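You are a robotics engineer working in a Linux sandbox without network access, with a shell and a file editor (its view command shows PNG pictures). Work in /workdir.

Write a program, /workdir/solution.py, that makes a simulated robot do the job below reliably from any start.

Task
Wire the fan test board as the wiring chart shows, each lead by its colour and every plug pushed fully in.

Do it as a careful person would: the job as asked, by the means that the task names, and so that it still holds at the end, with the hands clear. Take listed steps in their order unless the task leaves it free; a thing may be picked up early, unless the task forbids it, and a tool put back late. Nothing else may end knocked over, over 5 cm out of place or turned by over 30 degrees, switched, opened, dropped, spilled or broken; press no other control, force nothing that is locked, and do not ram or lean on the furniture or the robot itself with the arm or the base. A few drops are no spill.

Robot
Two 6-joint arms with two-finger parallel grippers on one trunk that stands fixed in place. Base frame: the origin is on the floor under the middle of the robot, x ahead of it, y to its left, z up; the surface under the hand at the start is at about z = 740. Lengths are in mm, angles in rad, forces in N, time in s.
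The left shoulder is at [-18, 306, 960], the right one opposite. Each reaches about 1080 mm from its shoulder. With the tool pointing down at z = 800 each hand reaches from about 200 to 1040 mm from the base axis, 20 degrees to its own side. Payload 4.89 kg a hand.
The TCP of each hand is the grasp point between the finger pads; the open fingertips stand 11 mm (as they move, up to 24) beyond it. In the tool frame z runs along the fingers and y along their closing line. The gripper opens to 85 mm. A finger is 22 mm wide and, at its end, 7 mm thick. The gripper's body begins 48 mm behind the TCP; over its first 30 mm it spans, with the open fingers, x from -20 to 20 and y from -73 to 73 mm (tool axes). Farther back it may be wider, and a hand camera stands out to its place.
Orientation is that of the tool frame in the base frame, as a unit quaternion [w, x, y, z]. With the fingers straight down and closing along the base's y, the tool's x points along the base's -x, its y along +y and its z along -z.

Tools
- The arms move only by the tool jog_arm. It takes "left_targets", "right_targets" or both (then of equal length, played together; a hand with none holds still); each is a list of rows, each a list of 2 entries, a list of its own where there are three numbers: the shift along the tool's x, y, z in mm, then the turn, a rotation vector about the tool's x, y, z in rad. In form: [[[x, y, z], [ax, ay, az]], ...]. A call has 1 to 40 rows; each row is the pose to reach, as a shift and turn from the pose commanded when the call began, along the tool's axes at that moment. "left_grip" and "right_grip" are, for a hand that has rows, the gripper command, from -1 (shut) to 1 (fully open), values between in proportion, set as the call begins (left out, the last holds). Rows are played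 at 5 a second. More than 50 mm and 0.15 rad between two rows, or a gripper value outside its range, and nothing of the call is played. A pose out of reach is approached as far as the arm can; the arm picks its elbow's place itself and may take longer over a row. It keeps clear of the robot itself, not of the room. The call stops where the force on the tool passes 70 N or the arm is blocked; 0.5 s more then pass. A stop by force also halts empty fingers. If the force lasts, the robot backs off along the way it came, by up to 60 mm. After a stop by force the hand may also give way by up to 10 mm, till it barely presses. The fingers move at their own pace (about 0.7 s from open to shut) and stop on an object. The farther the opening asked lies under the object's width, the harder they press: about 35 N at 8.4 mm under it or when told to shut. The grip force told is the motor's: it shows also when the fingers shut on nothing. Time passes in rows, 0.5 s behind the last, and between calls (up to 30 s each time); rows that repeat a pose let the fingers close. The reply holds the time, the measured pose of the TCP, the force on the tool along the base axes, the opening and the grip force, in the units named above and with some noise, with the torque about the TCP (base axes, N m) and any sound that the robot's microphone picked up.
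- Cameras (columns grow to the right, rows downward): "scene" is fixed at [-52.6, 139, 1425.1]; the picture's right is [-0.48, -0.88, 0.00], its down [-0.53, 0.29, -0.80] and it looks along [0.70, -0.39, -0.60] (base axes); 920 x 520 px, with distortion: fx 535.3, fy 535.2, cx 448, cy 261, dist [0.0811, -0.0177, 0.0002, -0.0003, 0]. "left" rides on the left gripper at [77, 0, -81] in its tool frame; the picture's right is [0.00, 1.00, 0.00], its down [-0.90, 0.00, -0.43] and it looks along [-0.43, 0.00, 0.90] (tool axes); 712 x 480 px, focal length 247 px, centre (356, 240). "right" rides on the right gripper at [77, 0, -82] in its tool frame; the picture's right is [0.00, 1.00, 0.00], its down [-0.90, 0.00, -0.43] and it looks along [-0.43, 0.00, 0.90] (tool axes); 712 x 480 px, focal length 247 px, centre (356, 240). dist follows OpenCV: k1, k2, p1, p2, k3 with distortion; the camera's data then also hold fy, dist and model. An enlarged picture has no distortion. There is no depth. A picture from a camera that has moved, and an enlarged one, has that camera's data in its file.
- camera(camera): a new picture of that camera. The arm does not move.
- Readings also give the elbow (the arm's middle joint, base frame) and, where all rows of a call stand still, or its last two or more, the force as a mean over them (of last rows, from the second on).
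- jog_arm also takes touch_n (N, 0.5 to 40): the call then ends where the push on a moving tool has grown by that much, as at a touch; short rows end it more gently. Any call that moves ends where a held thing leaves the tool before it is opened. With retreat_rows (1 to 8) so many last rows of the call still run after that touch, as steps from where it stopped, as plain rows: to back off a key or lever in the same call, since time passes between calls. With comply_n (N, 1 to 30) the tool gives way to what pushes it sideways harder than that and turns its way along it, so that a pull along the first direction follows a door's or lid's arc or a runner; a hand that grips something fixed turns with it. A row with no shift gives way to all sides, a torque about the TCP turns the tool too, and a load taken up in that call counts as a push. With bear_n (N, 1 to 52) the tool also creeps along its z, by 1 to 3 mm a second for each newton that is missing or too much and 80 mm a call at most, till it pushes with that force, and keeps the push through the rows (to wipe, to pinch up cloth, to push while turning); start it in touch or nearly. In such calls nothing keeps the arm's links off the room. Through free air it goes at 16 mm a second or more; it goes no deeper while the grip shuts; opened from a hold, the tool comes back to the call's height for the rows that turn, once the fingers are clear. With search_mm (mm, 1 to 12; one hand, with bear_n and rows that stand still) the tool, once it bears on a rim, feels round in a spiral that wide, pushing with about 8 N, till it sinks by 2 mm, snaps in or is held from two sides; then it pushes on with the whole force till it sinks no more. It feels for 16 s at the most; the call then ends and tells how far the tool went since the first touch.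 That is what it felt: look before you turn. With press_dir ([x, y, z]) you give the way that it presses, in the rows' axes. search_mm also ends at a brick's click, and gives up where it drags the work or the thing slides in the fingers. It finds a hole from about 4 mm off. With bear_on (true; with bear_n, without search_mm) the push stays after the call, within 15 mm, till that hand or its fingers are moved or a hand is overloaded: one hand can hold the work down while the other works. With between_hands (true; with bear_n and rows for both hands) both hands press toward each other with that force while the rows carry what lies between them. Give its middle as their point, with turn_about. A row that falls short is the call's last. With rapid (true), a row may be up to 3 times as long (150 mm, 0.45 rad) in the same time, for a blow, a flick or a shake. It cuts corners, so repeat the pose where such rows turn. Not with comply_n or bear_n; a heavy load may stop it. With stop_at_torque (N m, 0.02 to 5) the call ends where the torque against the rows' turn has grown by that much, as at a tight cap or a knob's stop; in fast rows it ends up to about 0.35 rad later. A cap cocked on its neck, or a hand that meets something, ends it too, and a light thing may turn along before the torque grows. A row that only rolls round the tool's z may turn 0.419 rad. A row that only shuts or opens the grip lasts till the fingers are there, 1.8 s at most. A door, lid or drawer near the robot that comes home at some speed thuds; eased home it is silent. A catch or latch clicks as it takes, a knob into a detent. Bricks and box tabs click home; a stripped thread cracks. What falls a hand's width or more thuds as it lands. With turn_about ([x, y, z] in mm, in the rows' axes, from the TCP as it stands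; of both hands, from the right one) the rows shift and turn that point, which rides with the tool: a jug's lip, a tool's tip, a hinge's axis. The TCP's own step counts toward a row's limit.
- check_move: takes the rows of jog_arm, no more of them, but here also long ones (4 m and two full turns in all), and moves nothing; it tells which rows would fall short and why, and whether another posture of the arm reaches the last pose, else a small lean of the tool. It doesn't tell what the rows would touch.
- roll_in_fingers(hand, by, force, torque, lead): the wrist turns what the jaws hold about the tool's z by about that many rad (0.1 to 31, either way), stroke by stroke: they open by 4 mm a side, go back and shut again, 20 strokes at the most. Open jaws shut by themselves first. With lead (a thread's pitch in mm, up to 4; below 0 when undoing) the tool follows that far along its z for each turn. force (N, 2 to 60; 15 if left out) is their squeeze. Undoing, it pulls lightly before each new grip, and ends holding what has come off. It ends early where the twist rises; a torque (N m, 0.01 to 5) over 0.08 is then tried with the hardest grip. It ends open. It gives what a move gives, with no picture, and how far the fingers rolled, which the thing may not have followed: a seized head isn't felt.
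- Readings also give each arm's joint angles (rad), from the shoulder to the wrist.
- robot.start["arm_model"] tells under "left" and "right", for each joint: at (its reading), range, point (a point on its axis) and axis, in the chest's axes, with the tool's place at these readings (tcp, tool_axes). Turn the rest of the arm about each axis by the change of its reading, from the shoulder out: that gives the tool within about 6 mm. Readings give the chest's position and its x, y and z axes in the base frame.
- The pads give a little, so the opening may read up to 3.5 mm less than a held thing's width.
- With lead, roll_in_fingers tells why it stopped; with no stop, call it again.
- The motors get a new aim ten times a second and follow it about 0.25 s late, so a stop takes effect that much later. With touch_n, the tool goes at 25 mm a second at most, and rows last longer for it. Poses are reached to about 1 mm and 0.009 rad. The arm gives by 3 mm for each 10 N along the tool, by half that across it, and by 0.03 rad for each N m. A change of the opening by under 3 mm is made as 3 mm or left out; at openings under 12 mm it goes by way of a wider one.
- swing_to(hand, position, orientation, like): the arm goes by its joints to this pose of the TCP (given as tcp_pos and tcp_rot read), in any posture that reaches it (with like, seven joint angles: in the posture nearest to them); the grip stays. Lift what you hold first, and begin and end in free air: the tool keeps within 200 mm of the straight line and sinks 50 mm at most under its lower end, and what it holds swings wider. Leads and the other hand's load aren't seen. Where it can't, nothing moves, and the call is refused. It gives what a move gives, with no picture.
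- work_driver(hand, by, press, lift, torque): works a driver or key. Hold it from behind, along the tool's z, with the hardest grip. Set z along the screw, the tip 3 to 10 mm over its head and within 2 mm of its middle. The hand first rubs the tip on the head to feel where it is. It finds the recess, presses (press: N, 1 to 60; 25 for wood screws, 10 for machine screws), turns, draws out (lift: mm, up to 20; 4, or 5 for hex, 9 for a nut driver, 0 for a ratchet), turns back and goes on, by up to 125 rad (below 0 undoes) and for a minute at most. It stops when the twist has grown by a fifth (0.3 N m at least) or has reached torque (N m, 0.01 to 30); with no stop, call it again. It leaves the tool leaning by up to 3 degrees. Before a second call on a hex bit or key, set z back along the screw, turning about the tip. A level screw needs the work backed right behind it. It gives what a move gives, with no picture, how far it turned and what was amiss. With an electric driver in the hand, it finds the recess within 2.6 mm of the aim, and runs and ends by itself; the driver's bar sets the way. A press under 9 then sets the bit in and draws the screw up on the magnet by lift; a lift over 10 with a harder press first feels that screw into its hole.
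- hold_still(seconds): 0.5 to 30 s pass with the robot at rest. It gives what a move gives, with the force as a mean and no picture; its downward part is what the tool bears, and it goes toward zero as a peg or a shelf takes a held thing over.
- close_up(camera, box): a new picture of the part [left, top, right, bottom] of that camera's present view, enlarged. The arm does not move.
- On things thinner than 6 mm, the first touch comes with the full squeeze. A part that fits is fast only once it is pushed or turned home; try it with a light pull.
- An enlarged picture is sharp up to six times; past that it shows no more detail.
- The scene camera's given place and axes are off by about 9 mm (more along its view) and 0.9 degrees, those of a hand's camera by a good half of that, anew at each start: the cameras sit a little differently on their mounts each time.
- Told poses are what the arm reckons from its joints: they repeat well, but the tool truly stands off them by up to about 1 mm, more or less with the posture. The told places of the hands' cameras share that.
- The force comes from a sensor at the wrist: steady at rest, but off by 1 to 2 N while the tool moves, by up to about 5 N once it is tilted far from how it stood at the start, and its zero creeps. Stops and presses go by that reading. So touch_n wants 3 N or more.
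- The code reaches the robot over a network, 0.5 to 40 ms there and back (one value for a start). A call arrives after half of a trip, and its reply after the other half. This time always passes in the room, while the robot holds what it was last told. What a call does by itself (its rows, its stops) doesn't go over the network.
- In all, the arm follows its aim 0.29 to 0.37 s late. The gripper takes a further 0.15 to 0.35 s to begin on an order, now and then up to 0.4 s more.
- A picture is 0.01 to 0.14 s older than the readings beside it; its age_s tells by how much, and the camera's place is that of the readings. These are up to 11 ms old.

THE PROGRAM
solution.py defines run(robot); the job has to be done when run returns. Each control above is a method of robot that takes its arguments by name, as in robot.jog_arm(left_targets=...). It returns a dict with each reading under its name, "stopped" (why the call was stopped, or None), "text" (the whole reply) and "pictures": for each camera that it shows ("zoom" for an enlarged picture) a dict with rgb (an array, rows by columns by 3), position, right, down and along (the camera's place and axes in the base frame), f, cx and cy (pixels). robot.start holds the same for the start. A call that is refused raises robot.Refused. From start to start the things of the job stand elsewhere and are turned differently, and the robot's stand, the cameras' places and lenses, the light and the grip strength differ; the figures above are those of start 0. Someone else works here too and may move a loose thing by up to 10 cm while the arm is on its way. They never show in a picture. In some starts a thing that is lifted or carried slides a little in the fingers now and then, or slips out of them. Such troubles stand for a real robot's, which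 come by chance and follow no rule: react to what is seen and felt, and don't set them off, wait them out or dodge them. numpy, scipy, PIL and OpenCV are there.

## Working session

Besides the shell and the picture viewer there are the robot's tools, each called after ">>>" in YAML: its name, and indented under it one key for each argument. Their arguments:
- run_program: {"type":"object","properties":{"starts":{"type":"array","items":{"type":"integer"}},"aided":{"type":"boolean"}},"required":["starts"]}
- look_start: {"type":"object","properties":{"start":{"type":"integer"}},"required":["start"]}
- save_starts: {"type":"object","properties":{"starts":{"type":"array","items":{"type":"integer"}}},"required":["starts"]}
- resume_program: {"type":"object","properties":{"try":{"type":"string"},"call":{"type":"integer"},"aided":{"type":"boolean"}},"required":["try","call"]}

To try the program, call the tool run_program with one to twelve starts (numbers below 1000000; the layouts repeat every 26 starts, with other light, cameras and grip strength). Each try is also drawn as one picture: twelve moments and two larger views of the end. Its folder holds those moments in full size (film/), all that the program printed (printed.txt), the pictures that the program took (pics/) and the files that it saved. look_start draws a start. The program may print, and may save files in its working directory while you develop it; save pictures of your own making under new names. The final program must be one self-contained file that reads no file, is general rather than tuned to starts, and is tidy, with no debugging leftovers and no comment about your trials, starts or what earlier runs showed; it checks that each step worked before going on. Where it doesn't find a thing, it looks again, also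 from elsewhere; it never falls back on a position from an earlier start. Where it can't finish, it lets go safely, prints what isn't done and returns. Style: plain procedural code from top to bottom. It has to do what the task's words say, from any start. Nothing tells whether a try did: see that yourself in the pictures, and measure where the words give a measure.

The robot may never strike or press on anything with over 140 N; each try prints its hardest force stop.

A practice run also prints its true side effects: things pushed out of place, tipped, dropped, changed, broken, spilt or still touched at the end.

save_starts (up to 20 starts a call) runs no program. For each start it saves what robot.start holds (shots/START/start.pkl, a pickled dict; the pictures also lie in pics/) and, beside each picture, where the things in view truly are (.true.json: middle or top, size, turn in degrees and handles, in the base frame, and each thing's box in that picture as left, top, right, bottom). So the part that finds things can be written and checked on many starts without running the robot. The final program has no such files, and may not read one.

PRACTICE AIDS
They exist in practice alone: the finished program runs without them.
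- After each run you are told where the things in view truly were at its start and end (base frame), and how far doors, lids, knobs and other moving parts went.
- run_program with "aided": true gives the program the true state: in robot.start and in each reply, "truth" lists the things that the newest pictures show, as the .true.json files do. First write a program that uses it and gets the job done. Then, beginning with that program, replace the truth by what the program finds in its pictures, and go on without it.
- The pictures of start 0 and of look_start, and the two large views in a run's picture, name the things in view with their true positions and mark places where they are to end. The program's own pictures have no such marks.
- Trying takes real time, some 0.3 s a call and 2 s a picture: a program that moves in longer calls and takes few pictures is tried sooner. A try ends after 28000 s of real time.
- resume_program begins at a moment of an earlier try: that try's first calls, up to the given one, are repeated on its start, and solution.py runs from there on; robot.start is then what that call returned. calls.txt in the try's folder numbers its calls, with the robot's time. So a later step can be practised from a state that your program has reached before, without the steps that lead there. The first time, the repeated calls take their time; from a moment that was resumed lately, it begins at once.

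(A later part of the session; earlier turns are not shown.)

```bash
cd /workdir && cat src/e_act.py
```

```text
# ---------------------------------------------------------------- taking hold

def hand_at(corner, rotation, height):
    """The pose that has the fingers' lowest corner over this place, at this height."""
    lowest = [np.copysign(FINGER_HALF_WIDTH, -rotation[2, 0]), 0, FINGER_REACH]
    return frame(np.array([*corner, height]) - rotation @ lowest, rotation)


def footprint(pose, opening):
    """Places on the bench that the open fingers come down on, or have between them."""
    half = opening / 2 + FINGER_THICKNESS + 1
    x, y = np.meshgrid(np.arange(-13, 14.0), np.arange(-half, half + 0.1))
    end = apply(pose, np.stack([x, y, np.full_like(x, FINGER_REACH)], -1))
    return (end - pose[:3, 2] * np.maximum(8 - end[..., 2:], 0) / -pose[2, 2])[..., :2]


def backed_off(pose, by):
    return shifted(pose, -by * pose[:3, 2])


def above(pose):
    """Where the hand begins to come down to a pose by the bench."""
    return shifted(backed_off(pose, 60), [0, 0, 25])


def come_down(job, pose, opening, landing=None):
    """Lower the open fingers to a pose by the bench, or to a landing from which they slide on to it.

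    Returns whether nothing was in their way.
    """
    first = pose if landing is None else landing
    if not travel(job, above(first), backed_off(first, 35), opening=opening):
        return False
    short = 0
    if not move(job, first, step=5, touch_n=3.5):
        here = tool_pose(job)
        move(job, shifted(here, [0, 0, 1]))
        short = here[2, 3] - first[2, 3] + 1
    if short > 5.5:
        return False
    return np.allclose(first, pose) or move(job, shifted(pose, [0, 0, short]), step=5, touch_n=14)


def shut(job):
    """Shut the fingers. Returns the width of what they hold."""
    move(job, opening=0, settle=3)
    return opening_of(job)


def let_go(job, opening=20):
    """Open the fingers a little and draw the hand back along them."""
    move(job, opening=opening, settle=2)
    move(job, backed_off(tool_pose(job), 60), step=25)


def set_down(job, level):
    """Lower the hand to this level, or till something touches, and leave what it holds there."""
    here = tool_pose(job)
    move(job, shifted(here, [0, 0, level - here[2, 3]]), step=5, touch_n=4)
    let_go(job)


# ---------------------------------------------------------------- plugging in

def plug_grip(at, heading, hold, back=13.5, opening=PLUG_WIDTH):
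    """The hand on a lying plug, held in the attitude that it would have on one that points at the board."""
    height = 1 + abs(hold[2, 1]) * (opening / 2 + FINGER_THICKNESS)
    return hand_at(at - back * forward(heading)[:2], turn("z", heading) @ hold, height)


def tip_in_tool(grip, at, heading):
    """Where the pin's tip is in the tool's frame once the fingers have centred and squared the plug."""
    lean = np.arcsin(abs(grip[2, 1]))
    tip = [*(at + PIN_TIP * forward(heading)[:2]), (np.cos(lean) + np.sin(lean)) * PLUG_WIDTH / 2]
    return apply(np.linalg.inv(grip), tip) * [1, 0, 1]


def pin_at(place, tip, rotation):
    """The pose in this attitude that has the held plug's tip at this place."""
    return frame(place - rotation @ tip, rotation)


def carry_poses(grip, tip, socket, rotation, withdrawal):
    """The hand's way from the grip, up and over the seated plugs, to just before the socket."""
    u = SOCKETS[socket]
    free = shifted(grip, withdrawal)
    start = apply(free, tip)
    lifted = shifted(free, [0, 0, CARRY_Z - start[2]])
    places = [[u + np.clip(start[0] - u, -40, 40), -40, CARRY_Z],
              [u, -PIN_GAP - 2, CARRY_Z - 8], [u, -PIN_GAP, SOCKET_Z]]
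    return [free, lifted, shifted(lifted, [0, min(-75 - free[1, 3], 0), 0]),
            *(pin_at(place, tip, rotation) for place in places)]


def approaches(job, colour, plug):
    """Ways to get the fingers round this plug without catching anything else, the best first.

    Where a cord crosses the plug, they land behind it and push the cord ahead as they slide up.
    The plug is then withdrawn from under whatever hangs over it, before it is lifted.
    """
    plan = job.bench
    along, aside = np.meshgrid(np.arange(-65, PIN_TIP + 3), np.arange(-20, 21.0), indexing="ij")
    offsets = np.stack([aside, along], -1) @ turn("z", plug.heading)[:2, :2].T
    places, aside = plug.at + offsets, np.abs(aside)
    beside = (outside_plug(offsets, plug.heading, plug.slant) > 2.5) & (aside > 6)
    pin = (along > BODY_HALF) & (aside < 4)
    others = read_map(plan, clutter_map(plan, colour, plug), places) * ~pin
    own = read_map(plan, plan.masks[colour], places) * beside
    bodies = read_map(plan, cv2.morphologyEx(any_lead(plan), cv2.MORPH_OPEN, np.ones((7, 7))), places)
    across = others * (aside < 5) + own * (aside < 11)
    level = np.dstack([places, np.full_like(along, SOCKET_Z)])[:, 14:-14]
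    roofed = along[((across + others * (aside < 7)).sum(1) > 2.5)
                   | (clearance(level, 0, in_the_way(job)) < 3), 0]

    def under_hand(back, opening):
        return (np.abs(along + back - 9) < 14) & (aside < opening / 2 + FINGER_THICKNESS + 1)

    found = []
    for back, opening, slide in product((13.5, 17, 11, 9), (24, 18), (0, 14, 26, 38)):
        grip, landing = under_hand(back, opening), under_hand(back + slide, opening)
        if (across[landing].sum() < 15 and (bodies * beside)[grip | landing].sum() < 15
                and (not slide or across[grip].sum() > 5)):
            brushed = (np.maximum(own, others) * np.where(aside < opening / 2 + 4, 1, 0.3))[landing].sum()
            cost = (min(brushed / 20, np.sqrt(brushed / 20)) + abs(back - 13.5) / 20
                    + 0.2 * (opening < 24) + 0.6 * bool(slide) + slide / 100)
            first = roofed[roofed > 5 - back - slide].min(initial=PIN_TIP + 5)
            found.append((cost, back, opening, slide, max(PIN_TIP + 5 - first, slide and slide + 15)))
    return sorted(found)


def grip_options(job, colour, plug, socket):
    """Ways to take this plug to this socket."""
    options = []
    for (trouble, back, opening, slide, withdraw), tilt, lean, flip in product(
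            approaches(job, colour, plug)[:3], TILTS, LEANS, FLIPS):
        upright = attitude(0, tilt, flip)
        grip = plug_grip(plug.at, plug.heading, turn("y", lean) @ upright, back)
        landing = plug_grip(plug.at, plug.heading, turn("y", lean) @ upright, back + slide, opening)
        tip = tip_in_tool(grip, plug.at, plug.heading)
        withdrawal = [0, 0, 4 if withdraw else 18] - withdraw * forward(plug.heading)
        for roll in ROLLS:
            rotation = turn("y", roll) @ upright
            way = carry_poses(grip, tip, socket, rotation, withdrawal)
            poses = [above(landing), grip, *way[1:], shifted(way[-1], [0, PIN_GAP + PIN_LENGTH, 0])]
            options.append(option(
                trouble + abs(tilt - TILTS[0]) + abs(roll) + 2.5 * abs(lean) + 0.1 * flip, poses,
                plug=plug, socket=socket, trouble=trouble, landing=landing, grip=grip,
                opening=opening, withdrawal=withdrawal, upright=upright, rotation=rotation))
    return options


def press(job, by):
    """Aim this much farther into the board. Returns how far the hand really went."""
    before = tool_pose(job)[1, 3]
    move(job, shifted(np.linalg.inv(job.arm.board) @ job.arm.aim, [0, by, 0]), step=4, settle=1)
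    return tool_pose(job)[1, 3] - before


def ease_off(job):
    move(job, tool_pose(job))


def press_till_snap(job, mouth):
    """Push the held plug on, step by step. Returns whether it snapped home.

    A plug that jams askew, once the hand has passed the level at which its pin enters the
    socket's mouth, is let go for a moment, so that the socket can straighten it.
    """
    limits = [24, 32, PUSH_LIMIT]
    for _ in range(20):
        if job.snapped or opening_of(job) < 6:
            break
        if -tool_force(job)[1] > limits[0]:
            limits.pop(0)
            depth = tool_pose(job)[1, 3] - mouth
            if not limits or depth > PIN_LENGTH + 3:
                break
            if depth > 4.5:
                ease_off(job)
                move(job, opening=16, settle=2)
                move(job, shifted(tool_pose(job), [0, min(6.5 - depth, 0), 0]))
                shut(job)
        press(job, 4)
    ease_off(job)
    return job.snapped


def level_plug(job, start, touch):
    """Turn the hand about the socket's mouth, if the plug that has found it hangs nose down.

    A raised cord makes a plug lie on its pin's tip. Held like that, it meets the board too
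    low and sticks as soon as it enters. Returns how far the turn took the hand toward the board.
    """
    here = tool_pose(job)
    rise = here[2, 3] - start[2, 3]
    if job.snapped or rise < 2.5 or here[1, 3] - touch[1, 3] > 6:
        return 0
    mouth = frame([0, 0, SOCKET_Z], turn("x", min(rise / PIN_LENGTH, 0.3)))
    move(job, mouth @ shifted(here, [0, 0, -SOCKET_Z]), step=2, settle=1)
    return tool_pose(job)[1, 3] - here[1, 3] + 4


def push_home(job):
    """Bring the held plug into the socket before it, feeling for the hole if it meets the rim.

    How far a seated plug drew the hand aside refines the board's place.
    """
    job.snapped = False
    start = tool_pose(job)
    mouth = start[1, 3] + PIN_GAP
    move(job, shifted(start, [0, PIN_GAP + PIN_LENGTH + 4, 0]), step=3, touch_n=4)
    if not job.snapped and press(job, 8) < 2.5 and tool_pose(job)[1, 3] < mouth + 7:
        ease_off(job)
        touch = tool_pose(job)
        move(job, settle=9, bear_n=12, search_mm=6, press_dir=touch[1, :3].tolist())
        job.arm.aim = measured_pose(job.reading, job.arm.name)
        if "sank" not in job.reading["text"] and not job.snapped:
            return False
        mouth += level_plug(job, start, touch)
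    if press_till_snap(job, mouth):
        drawn = np.clip(tool_pose(job)[0, 3] - start[0, 3], -2, 2)
        job.arm.board = job.arm.board @ board_frame(drawn / 2, 0, 0, 0)
    return job.snapped


def lay_aside(job, colour, choice, tip):
    """Lay the held plug down where it is easy to pick up again."""
    here = tool_pose(job)
    pin = apply(here, tip)
    raised = shifted(here, [0, min(-40 - pin[1], 0), CARRY_Z - pin[2]])
    options = []
    for cost, spot, heading in spots_for(job, colour, choice.plug, SLEEVE_END):
        place = np.array([*spot, PLUG_WIDTH / 2 + 1]) + PIN_TIP * forward(heading)
        laid = pin_at(place, tip, turn("z", heading) @ choice.upright)
        options.append(option(cost, [raised, shifted(laid, [0, 0, CARRY_Z - 7]), laid], dbg=("aside", 0, spot, heading)))
    laying = confirmed(job, options)
    *way, laid = laying.poses if laying else (raised, shifted(choice.grip, [0, 0, CARRY_Z]), choice.grip)
    move(job, *way, step=10, touch_n=PULL_LIMIT)
    set_down(job, laid[2, 3])


def plug_in(job, colour, choice):
    """Pick a plug up and push it into its socket, or else lay it aside. Returns whether it was picked up.

    A plug that would tow its lead's other end far along the row is only laid aside, which
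    opens the loop, so that the other end can be seated first.
    """
    reached = come_down(job, choice.grip, choice.opening, choice.landing)
    if not reached or abs(shut(job) - PLUG_WIDTH) > 1.5:
        job.failed.append(choice.grip)
        let_go(job, choice.opening)
        return False
    grip = tool_pose(job)
    tip = tip_in_tool(grip, choice.plug.at, choice.plug.heading)
    way = carry_poses(grip, tip, choice.socket, choice.rotation, choice.withdrawal)
    towing = any(abs(other.at[0] - SOCKETS[choice.socket]) > CORD_LENGTH - 20
                 and np.linalg.norm(other.at - choice.plug.at) < 90
                 for other in other_plugs(job, colour, choice.plug))
    if move(job, *way[:2 if towing else None], step=10, touch_n=PULL_LIMIT) and not towing:
        if push_home(job):
            job.seated.add(choice.socket)
        else:
            move(job, way[-1], step=5)
    if choice.socket in job.seated or opening_of(job) < 2:
        let_go(job)
    else:
        lay_aside(job, colour, choice, tip)
    return True


def seat_options(socket, out):
    """Ways to take hold of a plug that stands so far out of this socket, and to push it home."""
    options = []
    for tilt, flip, roll in product(TILTS, FLIPS, ROLLS):
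        hold = attitude(0, tilt, flip)
        tip = tip_in_tool(plug_grip(np.zeros(2), 0, hold), np.zeros(2), 0)
        home = pin_at([SOCKETS[socket], PIN_LENGTH, SOCKET_Z], tip, turn("y", roll) @ hold)
        grip = shifted(home, [0, -out, 0])
        options.append(option(abs(tilt - TILTS[0]) + abs(roll) + 0.1 * flip, [above(grip), grip, home]))
    return options


def press_again(job, socket, out):
    """Take hold of a plug that stands out of its socket and push it home."""
    choice = confirmed(job, seat_options(socket, out))
    if choice is None:
        return False
    job.snapped = False
    if come_down(job, choice.poses[1], 20) and abs(shut(job) - PLUG_WIDTH) < 5:
        press_till_snap(job, choice.poses[2][1, 3] - PIN_LENGTH)
    let_go(job)
    return job.snapped


# ---------------------------------------------------------------- moving a lead by its cord

def heading_of(way):
    return np.arctan2(-way[..., 0], way[..., 1])


def seats_of(job, colour):
    """Where this lead's cord leaves its seated plugs, seen from above."""
    return [np.array([SOCKETS[socket], SLEEVE_END - BODY_HALF])
            for socket in CHART[colour] if socket in job.seated]


def other_plugs(job, colour, plug):
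    return [other for other in job.bench.plugs[colour] if other is not plug]


def loose_cords(job, colour):
    """The cord from each loose plug on, as places, headings and lengths from that plug's sleeve.

    If that shows little of it, the cord is followed from its seated end too, or else from its far bend.
    """
    plan = job.bench
    cords = [[(*point, 5 * k + 5) for k, point in enumerate(cord_of(plan, colour, plug))]
             for plug in plan.plugs[colour]]
    traces, length = [], CORD_LENGTH
    for seat in seats_of(job, colour) if sum(map(len, cords)) < 36 else ():
        starts = [seat + [du, -10] - 46 * slant_at(plan, seat - [0, 30]) for du in (0, -6, 6)]
        traces = [max((trace_cord(plan, colour, start, 0.0) for start in starts), key=len)]
    for bend in np.argwhere(cv2.blur(plan.masks[colour], (9, 9)) > 0.35)[:0 if cords or traces else 1]:
        traces = [trace_cord(plan, colour, plan.corner + bend[::-1], way) for way in (-1.6, 1.6)]
        length = CORD_LENGTH / 2
    return cords + [[(at, heading + np.pi, length - 5 * k) for k, (at, heading) in enumerate(trace)
                     if 40 < length - 5 * k < 240][::-1] for trace in traces]


def pinch_options(job, colour):
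    """Ways to pinch the cord, the closer behind a loose plug the better."""
    plan = job.bench
    others = clutter_map(plan, colour)
    options = []
    for cord, plug in zip(loose_cords(job, colour), plan.plugs[colour] + [None, None]):
        for k in range(2, len(cord), 2):
            at, heading, length = cord[k]
            if at[1] < BENCH_D[0] + 10 or length > CORD_LENGTH * 0.6:
                break
            stretch = np.array([point[0] for point in cord[max(k - 7, 0):k + 8]]) - plan.corner
            own = cv2.polylines(np.zeros_like(others), [stretch.round().astype(np.int32)], False, 1, 11)
            clutter = np.maximum(others, plan.masks[colour] * (1 - own))
            chord = cord[0][0] - at + 20 * forward(cord[0][1])[:2]
            at = at - 4 * slant_at(plan, at)
            for skew, tilt in product((0, 0.6, -0.6), (0.1, 0.4, -0.4, 0.7, -0.7, 0.95, -0.95)):
                corner = at - np.sign(tilt) * (2 + 8 * (abs(tilt) < 0.2)) * forward(heading + skew)[:2]
                poses = [hand_at(corner, attitude(heading + skew, tilt, flip), -1.0) for flip in FLIPS]
                opening = 24 if skew else 18
                caught = read_map(plan, clutter, footprint(poses[0], opening)).sum()
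                cost = caught / 15 + length / 100 + 0.6 * abs(tilt) + abs(skew)
                options += [option(cost, [above(pose), pose], at=at, plug=plug, length=length,
                                   opening=opening, heading=heading_of(chord)) for pose in poses]
    return options


def room_map(job, colour):
    """How far each place of the bench lies from the other leads, and from this one's hanging end."""
    plan = job.bench
    free = ((clutter_map(plan, colour) < 0.5) & plan.known).astype(np.uint8)
    for seat in seats_of(job, colour):
        cv2.polylines(free, [(seat - plan.corner - [[0, 0], [0, 150]]).astype(np.int32)], False, 0, 4)
    return cv2.distanceTransform(free, cv2.DIST_L2, 3)


def spot_costs(job, colour, room, tracks):
    """How ill it suits a plug to come along these tracks and lie at their ends."""
    u, d = tracks[:, -1].T
    gaps = read_map(job.bench, room, tracks)
    grazing = (np.maximum(1 - gaps[:, 1:] / 14, 0) * np.linalg.norm(np.diff(tracks, axis=1), axis=2)).sum(1)
    middle = np.mean(span(colour))
    costs = (np.maximum(32 - gaps[:, -1], 0) / 6 + np.maximum(70 - gaps[:, -1], 0) / 100 + grazing / 25
             + np.maximum(np.abs(d + 165) - 75, 0) / 25 + np.abs(u - middle) / 500
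             + np.maximum(np.abs(u - middle) - np.ptp(span(colour)) / 2 - 160, 0) / 70)
    for seat in seats_of(job, colour):
        costs += np.maximum(80 - (u - seat[0]) * np.sign(middle - seat[0]), 0) / 80
    return costs


def reach_costs(job, spots, headings):
    """How awkward it would be to pick plugs up that lie like this."""
    grips = [plug_grip(spot, heading, attitude(0, TILTS[0], flip))
             for spot, heading in zip(spots, headings) for flip in FLIPS]
    return np.minimum(strain(job.arm, grips, in_the_way(job))[0].reshape(-1, 2).min(1), 3)


def trail(plug, length, start, ends):
    """A plug's track and last heading, as its cord is drawn from one place to each of the ends.

    While the cord lies in a loop, the plug starts off backward along it.
    """
    apart = np.linalg.norm(plug.at - start)
    length = max(1.05 * apart, 0.75 * length)
    pull = np.linalg.norm(ends - plug.at, axis=1, keepdims=True) - length
    backward = -np.clip(0.4 * pull, 0, length - apart) * forward(plug.heading)[:2]
    track = [plug.at + part * backward for part in (0, 0.5, 1)]
    for part in np.linspace(0.05, 1, 20):
        hand = start + part * (ends - start)
        gap = track[-1] - hand
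        track.append(hand + gap * length / np.maximum(np.linalg.norm(gap, axis=1, keepdims=True), length))
    return np.stack(track, 1), np.where(pull[:, 0] > 10, heading_of(gap), plug.heading)


def overhang(places, others, length):
    """The cost of how near to the bench's edge so much cord would bulge between two places."""
    slack = np.sqrt(np.maximum((length + 30) ** 2 - ((places - others) ** 2).sum(-1), 0))
    return np.maximum(INNER_D - (places[..., 1] + others[..., 1] - slack) / 2, 0) / 30


def within_cord(job, colour, ends, length):
    """Which of these places a point of the cord can be taken to, this far behind a loose plug."""
    allowed = ((ends >= [BENCH_U[0] + 30, INNER_D]) & (ends < [BENCH_U[1] - 30, -75])).all(1)
    for seat in seats_of(job, colour):
        allowed &= np.linalg.norm(ends - seat, axis=1) < CORD_LENGTH - max(length, 0) - 45
    return allowed


def dragging_options(job, colour, pinch):
    """Ways to draw a lead over the bench by its cord, with its loose plugs trailing."""
    ends = np.array(list(product(range(-150, 651, 20), range(INNER_D, -119, 15))), float)
    ends = ends[within_cord(job, colour, ends, pinch.length) & (np.linalg.norm(ends - pinch.at, axis=1) > 30)]
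    if not len(ends):
        return []
    near = pinch.plug or SimpleNamespace(at=pinch.at + (pinch.length + 15) * forward(pinch.heading)[:2],
                                         heading=pinch.heading)
    plugs = [near, *other_plugs(job, colour, near), near][:len(open_sockets(job, colour))]
    room = room_map(job, colour)
    trails = [trail(plug, length, pinch.at, ends)
              for plug, length in zip(plugs, (pinch.length, CORD_LENGTH - pinch.length))]
    costs = 0.7 + np.linalg.norm(ends - pinch.at, axis=1) / 250
    spins = 0
    for plug, (track, headings) in zip(plugs, trails):
        idle = np.linalg.norm(track[:, -1] - plug.at, axis=1) < 20
        costs += spot_costs(job, colour, room, track) + 2 * idle / len(plugs)
        spins = spins + ~idle * wrap(headings - heading_of(plug.at - pinch.at)) / len(plugs)
    if len(plugs) == 2:
        first, second = (track[:, -1] for track, _ in trails)
        costs += (np.maximum(32 - np.linalg.norm(first - second, axis=1), 0) / 8
                  + overhang(ends, second, CORD_LENGTH - pinch.length))
    best = np.argsort(costs)[:150]
    costs[best] += np.mean([reach_costs(job, track[best, -1], ways[best]) for track, ways in trails], 0)
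    options = []
    for k, part in product(sorted(best, key=costs.__getitem__)[:50], (1, 0.5, 0)):
        spin = turn("z", part * spins[k])
        drawn = frame([*ends[k], 0] - spin @ [*pinch.at, 0], spin) @ pinch.poses[1]
        lift = [0, 0, min(10 + pinch.length / 4, 40)]
        options.append(option(
            pinch.cost + costs[k] + 0.3 * (1 - part) * abs(spins[k]),
            [*pinch.poses, shifted(pinch.poses[1], lift), shifted(drawn, lift), shifted(drawn, [0, 0, 8])],
            opening=pinch.opening, dbg=("drag", pinch.length, trails[0][0][k, -1], trails[0][1][k])))
    return options


def spots_for(job, colour, plug, length):
    """Where a plug may be laid that is held this far behind its sleeve, and which way pointing.

    The best come first, with their costs: they open the cord's loop and leave it on the bench.
    """
    others = other_plugs(job, colour, plug)
    seats = [SimpleNamespace(at=seat, heading=0.0) for seat in seats_of(job, colour)]
    anchor = [*seats, *others, plug][0]
    u, d, skews = (grid.ravel() for grid in np.meshgrid(
        np.arange(-100, 621, 20.0), np.arange(-270, -89, 20.0), [0, 0.5, -0.5, 1, -1]))
    spots = np.stack([u, d], 1)
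    headings = heading_of(spots - anchor.at + 170 * forward(anchor.heading)[:2]) + skews
    ways = np.stack([-np.sin(headings), np.cos(headings)], 1)
    reach = length - SLEEVE_END
    ends = spots - reach * ways
    room = room_map(job, colour)
    tracks = spots[:, None] - ways[:, None] * np.linspace(reach + 80, 0, 16)[:, None]
    costs = (spot_costs(job, colour, room, tracks) + 0.4 * np.abs(skews)
             + np.linalg.norm(spots - plug.at, axis=1) / 400 + 0.1 * np.abs(wrap(headings - plug.heading)))
    trails = [trail(other, CORD_LENGTH - length, plug.at, ends) for other in others]
    if not seats:
        rest = trails[0][0][:, -1] if trails else plug.at
        side = np.sign(plug.at[0] - anchor.at[0]) or np.sign(u - anchor.at[0])
        costs += (np.maximum(80 - side * (u - anchor.at[0]), 0) / 20 + overhang(spots, rest, CORD_LENGTH)
                  + sum(spot_costs(job, colour, room, track) for track, _ in trails))
    allowed = within_cord(job, colour, ends, length)
    best = [k for k in np.argsort(costs) if allowed[k]][:400]
    for track, facing in [(tracks, headings), *trails] if best else ():
        costs[best] += reach_costs(job, track[best, -1], facing[best])
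    return [(costs[k], spots[k], headings[k]) for k in sorted(best, key=costs.__getitem__)[:40]]


def laying_options(job, colour, pinch):
    """Ways to lift a cord close behind a plug till that hangs free, and to lay it out again elsewhere."""
    if pinch.plug is None or pinch.length > 70:
        return []
    reach = pinch.length - SLEEVE_END
    grip = pinch.poses[1]
    options = []
    for cost, spot, heading in spots_for(job, colour, pinch.plug, pinch.length):
        way = forward(heading)
        spin = turn("z", heading - pinch.heading)
        laid = frame([*spot, 0] - reach * way - spin @ [*pinch.at, 0], spin) @ grip
        hung = shifted(laid, max(reach - 20, 15) * way + [0, 0, reach + 45])
        poses = [*pinch.poses, shifted(grip, [0, 0, reach + 45]), hung,
                 shifted(laid, 15 * way + [0, 0, 12]), shifted(laid, [0, 0, 8])]
        options.append(option(pinch.cost + cost, poses, opening=pinch.opening,
                              dbg=("lift", pinch.length, spot, heading)))
    return options


def spread_out(pinches):
    """The best few pinches that differ in their place or in the hand's attitude."""
    kept = []
    for pinch in pinches:
        if len(kept) < 6 and all(np.abs((pinch.poses[0] - other.poses[0])[:3] / [1, 1, 1, 30]).max() > 1
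                                 for other in kept):
            kept.append(pinch)
    return kept


def lay_out(job, colour):
    """Move a lead by its cord, so that a loose plug comes to lie clear of the others and in reach."""
    pinch = easiest(job, pinch_options(job, colour))
    if pinch is None:
        return
    places = np.array([pinch.at, *(plug.at for plug in job.bench.plugs[colour])])
    look_closer(job, (places.min(0) + places.max(0)) / 2, np.ptp(places, axis=0).max() / 2 + 50)
    options = []
    for pinch in spread_out(feasible(job, pinch_options(job, colour))):
        options += laying_options(job, colour, pinch) + dragging_options(job, colour, pinch)
    choice = confirmed(job, options)
    if choice is None:
        return
    _, grip, *way = choice.poses
    width = shut(job) if come_down(job, grip, choice.opening) else np.inf
    if not 0.3 < width < 5.5:
        job.failed += [grip] * 2
    if width < 5.5:
        move(job, *way, step=10, touch_n=PULL_LIMIT)
        set_down(job, grip[2, 3] + 5)
    else:
        let_go(job)
```

```bash
cd /workdir && cat src/d_see.py src/z_dbg.py
```

```text
# ---------------------------------------------------------------- seeing the leads

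def over_bench(layer, usable):
    """How far each value of a layer lies above the bench's value round about."""
    middle = np.median(layer[usable])
    levels = np.clip((layer - middle) * 100 + 128.5, 0, 255)
    blanks = 255 * (np.indices(layer.shape).sum(0) % 2)
    around = cv2.medianBlur(np.where(usable, levels, blanks).astype(np.uint8), 45)
    return layer - middle - (around - 128.0) / 100


def beyond(value, level, span):
    """A soft step from 0 to 1 as the value passes the level."""
    return np.clip((value - level) / span + 0.5, 0, 1)


def near_white(rgb, bare):
    """How surely each pixel is far paler than the bench, or as pale as the camera can show."""
    weakest = np.log(rgb.min(-1) + 10)
    paleness = over_bench(weakest, bare)
    headroom = np.log(265) - weakest + paleness
    return beyond(paleness / np.clip(0.82 * headroom, 0.08, 0.35), 1, 0.2)


def colour_masks(rgb, usable):
    """How surely each pixel shows each lead's colour, judged against the bench's own colour."""
    cast = np.median(rgb[usable] / (rgb[usable].mean(-1, keepdims=True) + 1), axis=0)
    light = np.log(rgb / cast + 10)
    bare = usable & (np.ptp(light, axis=-1) < 0.25)
    bright = beyond(over_bench(light.mean(-1), bare), 0.13, 0.08)
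    overexposed = beyond(rgb[..., :2].min(-1), 248, 6)
    washed_out = np.maximum(bright, overexposed)
    tint = (over_bench(light[..., 0] - light[..., 1], bare)
            + 1j * over_bench(light[..., 1] - light[..., 2], bare))
    from_white = tint - WHITE_TINT
    nearest = np.abs(wrap(np.angle(from_white)[..., None] - np.radians(list(HUES.values())))).argmin(-1)
    vivid = np.minimum(np.abs(tint), np.abs(from_white))
    chroma = np.ptp(rgb / cast, axis=-1)
    unblurred = beyond(chroma / (cv2.dilate(chroma, np.ones((7, 7))) + 1), 0.36, 0.15)
    masks = {name: (nearest == k) * unblurred * beyond(vivid, 0.25 - 0.13 * washed_out * (name != "blue"), 0.1)
             for k, name in enumerate(HUES)}
    glare = beyond(over_bench(light.max(-1), bare), 0.13, 0.08) * beyond(np.abs(from_white), 0.07, 0.04)
    disc = cv2.getStructuringElement(cv2.MORPH_ELLIPSE, (11, 11))
    for k, name in enumerate(HUES):
        beside = cv2.dilate(masks[name], disc)
        masks[name] = np.max([masks[name], (nearest == k) * glare * beside, overexposed * cv2.erode(beside, disc)], 0)
    fringe = cv2.dilate(np.maximum(masks["red"], masks["yellow"]), np.ones((3, 3)))
    masks["brown"] = (nearest <= 1) * beyond(tint.real, 0.11, 0.06) * (1 - fringe)
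    white = np.maximum(bright * beyond(-tint.imag, 0.04, 0.04), near_white(rgb, bare))
    masks["white"] = white * (1 - np.max(list(masks.values()), 0))
    return {name: (mask * usable).astype(np.float32) for name, mask in masks.items()}


def box_corners(box):
    return np.array([[u, d, z] for u in box[:2] for d in box[2:4] for z in box[4:]], float)


def plug_box(socket):
    """The room that a plug takes up in this socket."""
    u = SOCKETS[socket]
    return [u - 6, u + 6, SLEEVE_END - BODY_HALF, 0, SOCKET_Z - 6, SOCKET_Z + 6]


def hidden(view, tool, boxes, points):
    """Which of these points lie behind the hand or one of the boxes in the picture."""
    cover = np.zeros(view.rgb.shape[:2], np.uint8)
    to_camera = np.linalg.inv(view.pose)
    for box in boxes:
        corners = box_corners(box)
        if apply(to_camera, corners)[:, 2].min() > 20 and box[0] > BENCH_U[0]:
            cv2.fillConvexPoly(cover, cv2.convexHull(project(view, corners).astype(np.int32)), 1)
    for *centre, radius in hand_spheres()[:-6]:
        centre = apply(tool, centre)
        size = 1.4 * radius * view.f / apply(to_camera, centre)[2]
        cv2.circle(cover, project(view, centre).astype(int).tolist(), int(size), 1, -1)
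    return cv2.remap(cover, project(view, points).astype(np.float32), None, cv2.INTER_NEAREST) > 0


def empty_map(u_range, d_range, z):
    """A chart of what lies at this height, one pixel to the mm: rows along d, columns along u."""
    u, d = np.meshgrid(np.arange(*u_range, dtype=float), np.arange(*d_range, dtype=float))
    return SimpleNamespace(
        points=np.stack([u, d, np.full_like(u, z)], -1), corner=np.array([u[0, 0], d[0, 0]]),
        masks={name: np.zeros(u.shape, np.float32) for name in CHART},
        known=np.zeros(u.shape, bool), slant=np.zeros((*u.shape, 2)), plugs={})


def paint(plan, view, tool, boxes):
    """Enter a picture into a map."""
    rgb, seen = sample(view, plan.points)
    usable = seen & ~hidden(view, tool, boxes, plan.points)
    if usable.sum() < 2000:
        return
    for name, mask in colour_masks(rgb, usable).items():
        plan.masks[name][usable] = mask[usable]
    rays = plan.points[usable] - view.pose[:3, 3]
    plan.slant[usable] = rays[:, :2] / rays[:, 2:]
    plan.known |= usable


def read_map(plan, layer, points):
    """A layer's values at board-frame points of any shape."""
    pixels = (np.asarray(points)[..., :2] - plan.corner).astype(np.float32)
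    rows = pixels.reshape(-1, pixels.shape[-2], 2)
    return cv2.remap(layer.astype(np.float32), rows, None, cv2.INTER_LINEAR).reshape(pixels.shape[:-1])


def slant_at(plan, at):
    """How far a point seems to shift in the map for each mm that it lies lower."""
    return np.array([read_map(plan, plan.slant[..., k], [at])[0] for k in (0, 1)])


def any_lead(plan):
    return np.max(list(plan.masks.values()), 0)


def outside_plug(offsets, heading, slant, levels=(-1, -0.5, 0, 0.5, 1)):
    """How far these offsets from a plug's middle lie outside its outline, seen at this slant."""
    ahead = forward(heading)[:2]
    gaps = []
    for middle, half_length, half_width in ((0, BODY_HALF, 6.0), (-18.5, 4.5, 3.5), (-27, 4, 2.0)):
        for level in levels:
            local = offsets + level * half_width * slant
            gaps.append(np.maximum(np.abs(local @ ahead - middle) - half_length,
                                   np.abs(local @ [ahead[1], -ahead[0]]) - half_width))
    return np.min(gaps, 0)


def fit_plug(plan, colour, near, headings, reach, front=np.inf, twin=None):
    """The pose of a plug's outline that agrees best with the map, close to a place.

    Other leads across it count for nothing, nor do its twin beside it or a white plug's shaded sides.
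    """
    evidence = plan.masks[colour] - (1 - any_lead(plan)) * plan.known
    size = 36
    offsets = np.stack(np.meshgrid(*[np.arange(-size, size + 1.0)] * 2), -1)
    window = np.stack(np.meshgrid(*[np.arange(-size - reach, size + reach + 1.0)] * 2), -1)
    patch = read_map(plan, evidence, near + window)
    if twin:
        patch *= outside_plug(near + window - twin.at, twin.heading, twin.slant) > 1
    slant = slant_at(plan, near)
    fits = []
    for heading in headings:
        gap = outside_plug(offsets, heading, slant)
        on_top = outside_plug(offsets, heading, slant, [1]) < 0
        along = offsets @ forward(heading)[:2]
        weights = np.clip(-gap, -1, 1) * (gap < 4) * np.where(along < -15, 1.5, 1)
        weights *= (along > -31) & (along < front)
        weights *= on_top | (gap > 0) | (colour != "white")
        score = cv2.matchTemplate(patch, (weights / np.abs(weights).sum()).astype(np.float32),
                                  cv2.TM_CCORR)
        for i, j, value in peaks(score, 0.1, 3)[:1]:
            fits.append(SimpleNamespace(at=near + [j - reach, i - reach], heading=wrap(heading),
                                        slant=slant, score=value))
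    return max(fits, key=lambda fit: fit.score, default=None)


def trace_cord(plan, colour, at, heading):
    """Places along a cord, 5 mm apart from here on backward, each with the heading back to here."""
    bends = np.linspace(-0.6, 0.6, 13)
    cord, lost = [], 0
    while len(cord) < CORD_LENGTH / 5 - 2 and lost < 5:
        ways = np.array([-forward(heading + bend)[:2] for bend in bends])
        support = read_map(plan, plan.masks[colour], at + ways[:, None] * [[3], [5], [7], [10]]).mean(1)
        best = (np.convolve(support, [0.25, 0.5, 0.25], "same") - 0.2 * np.abs(bends)).argmax()
        at, heading = at + 5 * ways[best], heading + bends[best]
        lost = 0 if support[best] > 0.3 else lost + 1
        cord.append((at, heading))
    return cord[:len(cord) - lost]


def cord_of(plan, colour, plug):
    return trace_cord(plan, colour, plug.at + SLEEVE_END * forward(plug.heading)[:2], plug.heading)


def plug_near(plan, colour, near, reach, twin=None):
    """The likeliest plug round about a place, or None. Unless it is plain, its cord must show too."""
    rough = fit_plug(plan, colour, near, np.radians(np.arange(0, 360, 10)), reach, twin=twin)
    for flip in (0, np.pi) if rough else ():
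        headings = rough.heading + flip + np.radians(np.arange(-8, 9))
        fit = fit_plug(plan, colour, rough.at, headings, 5, twin=twin)
        if fit and (fit.score > 0.88 or fit.score > 0.5 and len(cord_of(plan, colour, fit)) >= 5):
            return fit
    return None


def find_plugs(plan, colour):
    """The plugs of this colour that lie in a map, clearest first. An unclear one may be one of a pair."""
    fits = []
    for i, j, _ in peaks(cv2.GaussianBlur(plan.masks[colour], (0, 0), 5.5), 0.45, 13)[:8]:
        fit = plug_near(plan, colour, plan.corner + [j, i], 9)
        twin = fit and fit.score < 0.85 and plug_near(plan, colour, fit.at, 30, fit)
        fits += [fit, twin, twin and plug_near(plan, colour, fit.at, 9, twin)]
    plugs = []
    for fit in sorted(filter(None, fits), key=lambda fit: -fit.score):
        if fit.score > 0.63 and all(np.linalg.norm(fit.at - plug.at) > 10 for plug in plugs):
            plugs.append(fit)
    return plugs


def note_plugs(job):
    """Find the loose plugs in the bench's map."""
    for colour in CHART:
        count = len(open_sockets(job, colour))
        job.bench.plugs[colour] = find_plugs(job.bench, colour)[:count] if count else []


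def clutter_map(plan, colour, own=None):
    """What a finger must not come down on: other leads, and the pins of all plugs but this one."""
    clutter = np.max([mask for name, mask in plan.masks.items() if name != colour], 0)
    for plugs in plan.plugs.values():
        for plug in plugs:
            if plug is not own:
                ends = plug.at - plan.corner + np.outer([BODY_HALF, PIN_TIP], forward(plug.heading)[:2])
                cv2.polylines(clutter, [ends.round().astype(np.int32)], False, 1, 4)
    return clutter


def plug_stands_out(plan, colour, socket):
    """How far a plug of this colour stands out of the socket, by its rear end. None if there is none."""
    fit = fit_plug(plan, colour, np.array([SOCKETS[socket], -BODY_HALF - 5]), [0.0], 11, front=-2)
    if fit is None or fit.score < 0.5 or abs(fit.at[0] - SOCKETS[socket]) > 4:
        return None
    return -BODY_HALF - fit.at[1]


def looks_empty(job, socket):
    """Whether this socket's whole ring shows from the front."""
    u = SOCKETS[socket]
    choice = confirmed(job, [option(abs(heading), [viewpoint([u, 0, SOCKET_Z], 230, heading, 0.6)])
                             for heading in (0, 0.4, -0.4, 0.8, -0.8)])
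    if choice is None or not travel(job, choice.poses[0], opening=22):
        return False
    view = look(job, [[u - 50, 0, SOCKET_Z], [u + 50, 0, SOCKET_Z]])
    return len(find_rings(view, u - 7, u + 7, 7)) > 0


def in_the_way(job):
    """The board's parts and the seated plugs, as boxes."""
    return np.array([*OBSTACLES, *map(plug_box, job.seated)], float)


def overlook(job, target, height, headings=(0, 0.8, -0.8, 1.5, -1.5), tilts=(0, -0.3, 0.3)):
    """Bring the camera to this height, as nearly over the target as it can. Returns whether it got there."""
    mount = job.arm.mount
    steps = (0, 40, -40, 90, -90, 150, -150, 230, -230)
    options = []
    for heading, tilt in product(headings, tilts):
        rotation = attitude(heading, tilt)
        for du, dd in product(steps, steps):
            eye = np.array([target[0] + du, target[1] + dd, height])
            x, y, z = (rotation @ mount[:3, :3]).T @ (target - eye)
            if abs(x) < 0.8 * z and -0.65 * z < y < -0.1 * z:
                pose = frame(eye - rotation @ mount[:3, 3], rotation)
                options.append(option(np.hypot(du, dd) / 100 + 0.4 * abs(heading) + abs(tilt), [pose]))
    choice = confirmed(job, options)
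    return choice is not None and travel(job, choice.poses[0], opening=22)


def scan(job, plan, u_range, d_range, boxes):
    """Take an enlarged picture of this part of a map and enter it."""
    corners = [[u, d, plan.points[0, 0, 2]] for u in u_range for d in d_range]
    paint(plan, look(job, corners), tool_pose(job), boxes)


def survey(job):
    """Map the whole bench afresh from high above."""
    overlook(job, np.array([250, -235, 0.0]), 400, [0], [0])
    job.bench = empty_map(BENCH_U, BENCH_D, PLUG_WIDTH / 2)
    for half in ((BENCH_U[0], 270), (230, BENCH_U[1])):
        scan(job, job.bench, half, (BENCH_D[0], 70), in_the_way(job))
    note_plugs(job)


def look_closer(job, at, reach=95):
    """Map a part of the bench again from right above it."""
    overlook(job, np.array([*at, 0.0]), 270)
    scan(job, job.bench, (at[0] - reach, at[0] + reach), (at[1] - reach, at[1] + reach),
         in_the_way(job))
    note_plugs(job)




# ======== DEBUG ========
import pickle as _pk, time as _tm, traceback as _tb
_log=open('log.txt','w'); _J={}; _n=[0]; _calls=[0]
def _L(*a):
    j=_J.get('job'); print('%6.1f'%(j.reading['time_s'] if j else 0),*a,file=_log,flush=True)
_r=lambda x,k=1: np.round(np.asarray(x,float),k).tolist()
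def _pl(p): return None if p is None else '(%.0f %.0f h%d s%.2f)'%(*p.at,np.degrees(p.heading),p.score)
def _wrap(name,before=None,after=None):
    f=globals()[name]
    def g(*a,**k):
        if before: before(*a,**k)
        r=f(*a,**k)
        if after: after(r,*a,**k)
        return r
    globals()[name]=g
class _Proxy:
    def __init__(s,robot): s._r=robot; s.start=robot.start; s.Refused=robot.Refused
    def __getattr__(s,n):
        f=getattr(s._r,n)
        def g(**k):
            _calls[0]+=1; r=f(**k)
            if n=='check_move' and 'every row is in reach' not in r['text']: _J['why']=__import__('re').sub(r'(, \d+)+','..',r['text'].replace('\n',' '))[:150]
            return r
        return g
def _mv(r,job,*t,**k):
    _J['job']=job
    if ('touch_n' in k or 'bear_n' in k or not r or k.get('opening')==0):
        T=tool_pose(job); txt=job.reading['text']
        extra=[l for l in txt.split('\n') if not l.startswith(('left_','right_','time_s','chest','right joints','left joints'))]
        _L('   mv','ok' if r else 'STOP',{a:b for a,b in k.items() if a in('touch_n','bear_n','opening')},'at',_r(T[:3,3]),'to',_r(t[-1][:3,3]) if t else '', 'F',_r(tool_force(job)),'op',opening_of(job),' | '.join(extra)[:230])
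_wrap('move',after=_mv)
def _pt(r,plan,view,tool,boxes):
    _n[0]+=1
    cv2.imwrite('w%03d.jpg'%_n[0],view.rgb[...,::-1],[1,97])
    v=SimpleNamespace(**vars(view)); v.rgb=None
    _pk.dump((vars(v),tool,boxes,plan.points[0,0,2]),open('w%03d.pkl'%_n[0],'wb'))
_wrap('paint',after=_pt)
def _sv0(job):
    _pk.dump(({k:v for k,v in vars(job).items() if k not in('robot','reading','bench')},{k:{a:b for a,b in v.items() if a!='rgb'} for k,v in job.robot.start['pictures'].items()}),open('c%04d.pkl'%_calls[0],'wb')); _J['c']=_calls[0]
def _sv1(r,job):
    c=_J.pop('laid',None)
    if c: _L('   landed',[_pl(p) for p in job.bench.plugs[c]])
    _L('survey c%d w%d'%(_J['c'],_n[0]))
_wrap('survey',before=_sv0,after=_sv1)
_wrap('look_closer',after=lambda r,job,at,*a:_L(' closer',_r(at,0),'w',_n[0]))
_wrap('seat_one',before=lambda job,c:_L('SEAT',c,[_pl(p) for p in job.bench.plugs[c]]))
_wrap('calibrate',after=lambda r,job:_L('ARM',job.arm.name,r,_r(job.arm.board[:3,3]),_r(job.arm.camera_fix[:3,3])))
_wrap('looks_empty',after=lambda r,job,s:_L('EMPTY?',s,r))
def _pi(job,col,c):
    R=c.rotation; _L(' plug_in',_pl(c.plug),c.socket,'tilt %.2f roll %.2f'%(np.arcsin(R[1,2]),-np.arctan2(R[0,2],-R[2,2])),'flip' if R[1,0]>0 else '','op',c.opening,*(['lean %.2f'%abs(c.grip[2,1])]*int(abs(c.grip[2,1])>.1)),*(['slide %.0f wd %.0f'%(np.linalg.norm((c.grip-c.landing)[:2,3]),np.linalg.norm(c.withdrawal[:2]))]*int(c.withdrawal[2]<9)),'cost %.2f'%c.cost)
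_wrap('plug_in',before=_pi,after=lambda r,job,col,c:_L(' SEATED' if c.socket in job.seated else ' MOVED' if r else ' FAILED',c.socket))
_wrap('lay_aside',before=lambda job,c,*a:(_J.update(laid=c),_L('ASIDE')))
_wrap('lay_out',before=lambda job,c:(_J.update(laid=c),_L('LAY',c,[_pl(p) for p in job.bench.plugs[c]])))
def _cf(r,job,o):
    if r is None or 'why' in _J: _L('  unconfirmed',len(o),r is not None,_J.pop('why',''))
    if r is not None and hasattr(r,'dbg'): _L('  lay l%d %s to'%(r.dbg[1],r.dbg[0]),_r(r.dbg[2],0),'h%d cost %.2f'%(np.degrees(r.dbg[3]),r.cost))
_wrap('confirmed',after=_cf)
def _hand(job):
    _J['h']=_J.get('h',0)+1
    z=job.robot.close_up(camera=job.arm.name,box=[296,260,416,340]); cv2.imwrite('h%03d.jpg'%_J['h'],z['pictures']['zoom']['rgb'][...,::-1],[1,95])
def _ph0(job): _J['s']=tool_pose(job); _J['pr']=[]; _hand(job)
_wrap('press',after=lambda r,job,by:_J.setdefault('pr',[]).append('%.1f/%d'%(tool_pose(job)[1,3]-_J['s'][1,3]-PIN_GAP,-tool_force(job)[1])) or _J.update(F=tool_force(job)))
_wrap('push_home',before=_ph0,after=lambda r,job:_L('  push',r,'h',_J['h'],' '.join(_J['pr']),'delta',_r(tool_pose(job)[:3,3]-_J['s'][:3,3]-[0,PIN_GAP,0]),'F',_r(_J.get('F',0),0)))
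_wrap('level_plug',before=lambda job,s,t:_J.setdefault('pr',[]).append('rise%.1f'%(tool_pose(job)-s)[2,3]),after=lambda r,job,s,t:(_J['pr'].append('L%.1f'%r),r and _hand(job)))
_wrap('shut',after=lambda r,job:_J.setdefault('pr',[]).append('R%.1f'%r))
_wrap('plug_stands_out',after=lambda r,plan,c,s:_J.setdefault('ins',[]).append(r if r is None else round(float(r),1)))
_wrap('check_row',after=lambda r,job,s:_L('ROW w',_n[0],_J.pop('ins',None)))
_run=run
def run(robot):
    try: _run(_Proxy(robot))
    except Exception:
        _L(_tb.format_exc()); print(_tb.format_exc()[-600:])
    _L('END cpu %.0f'%_tm.process_time())
```

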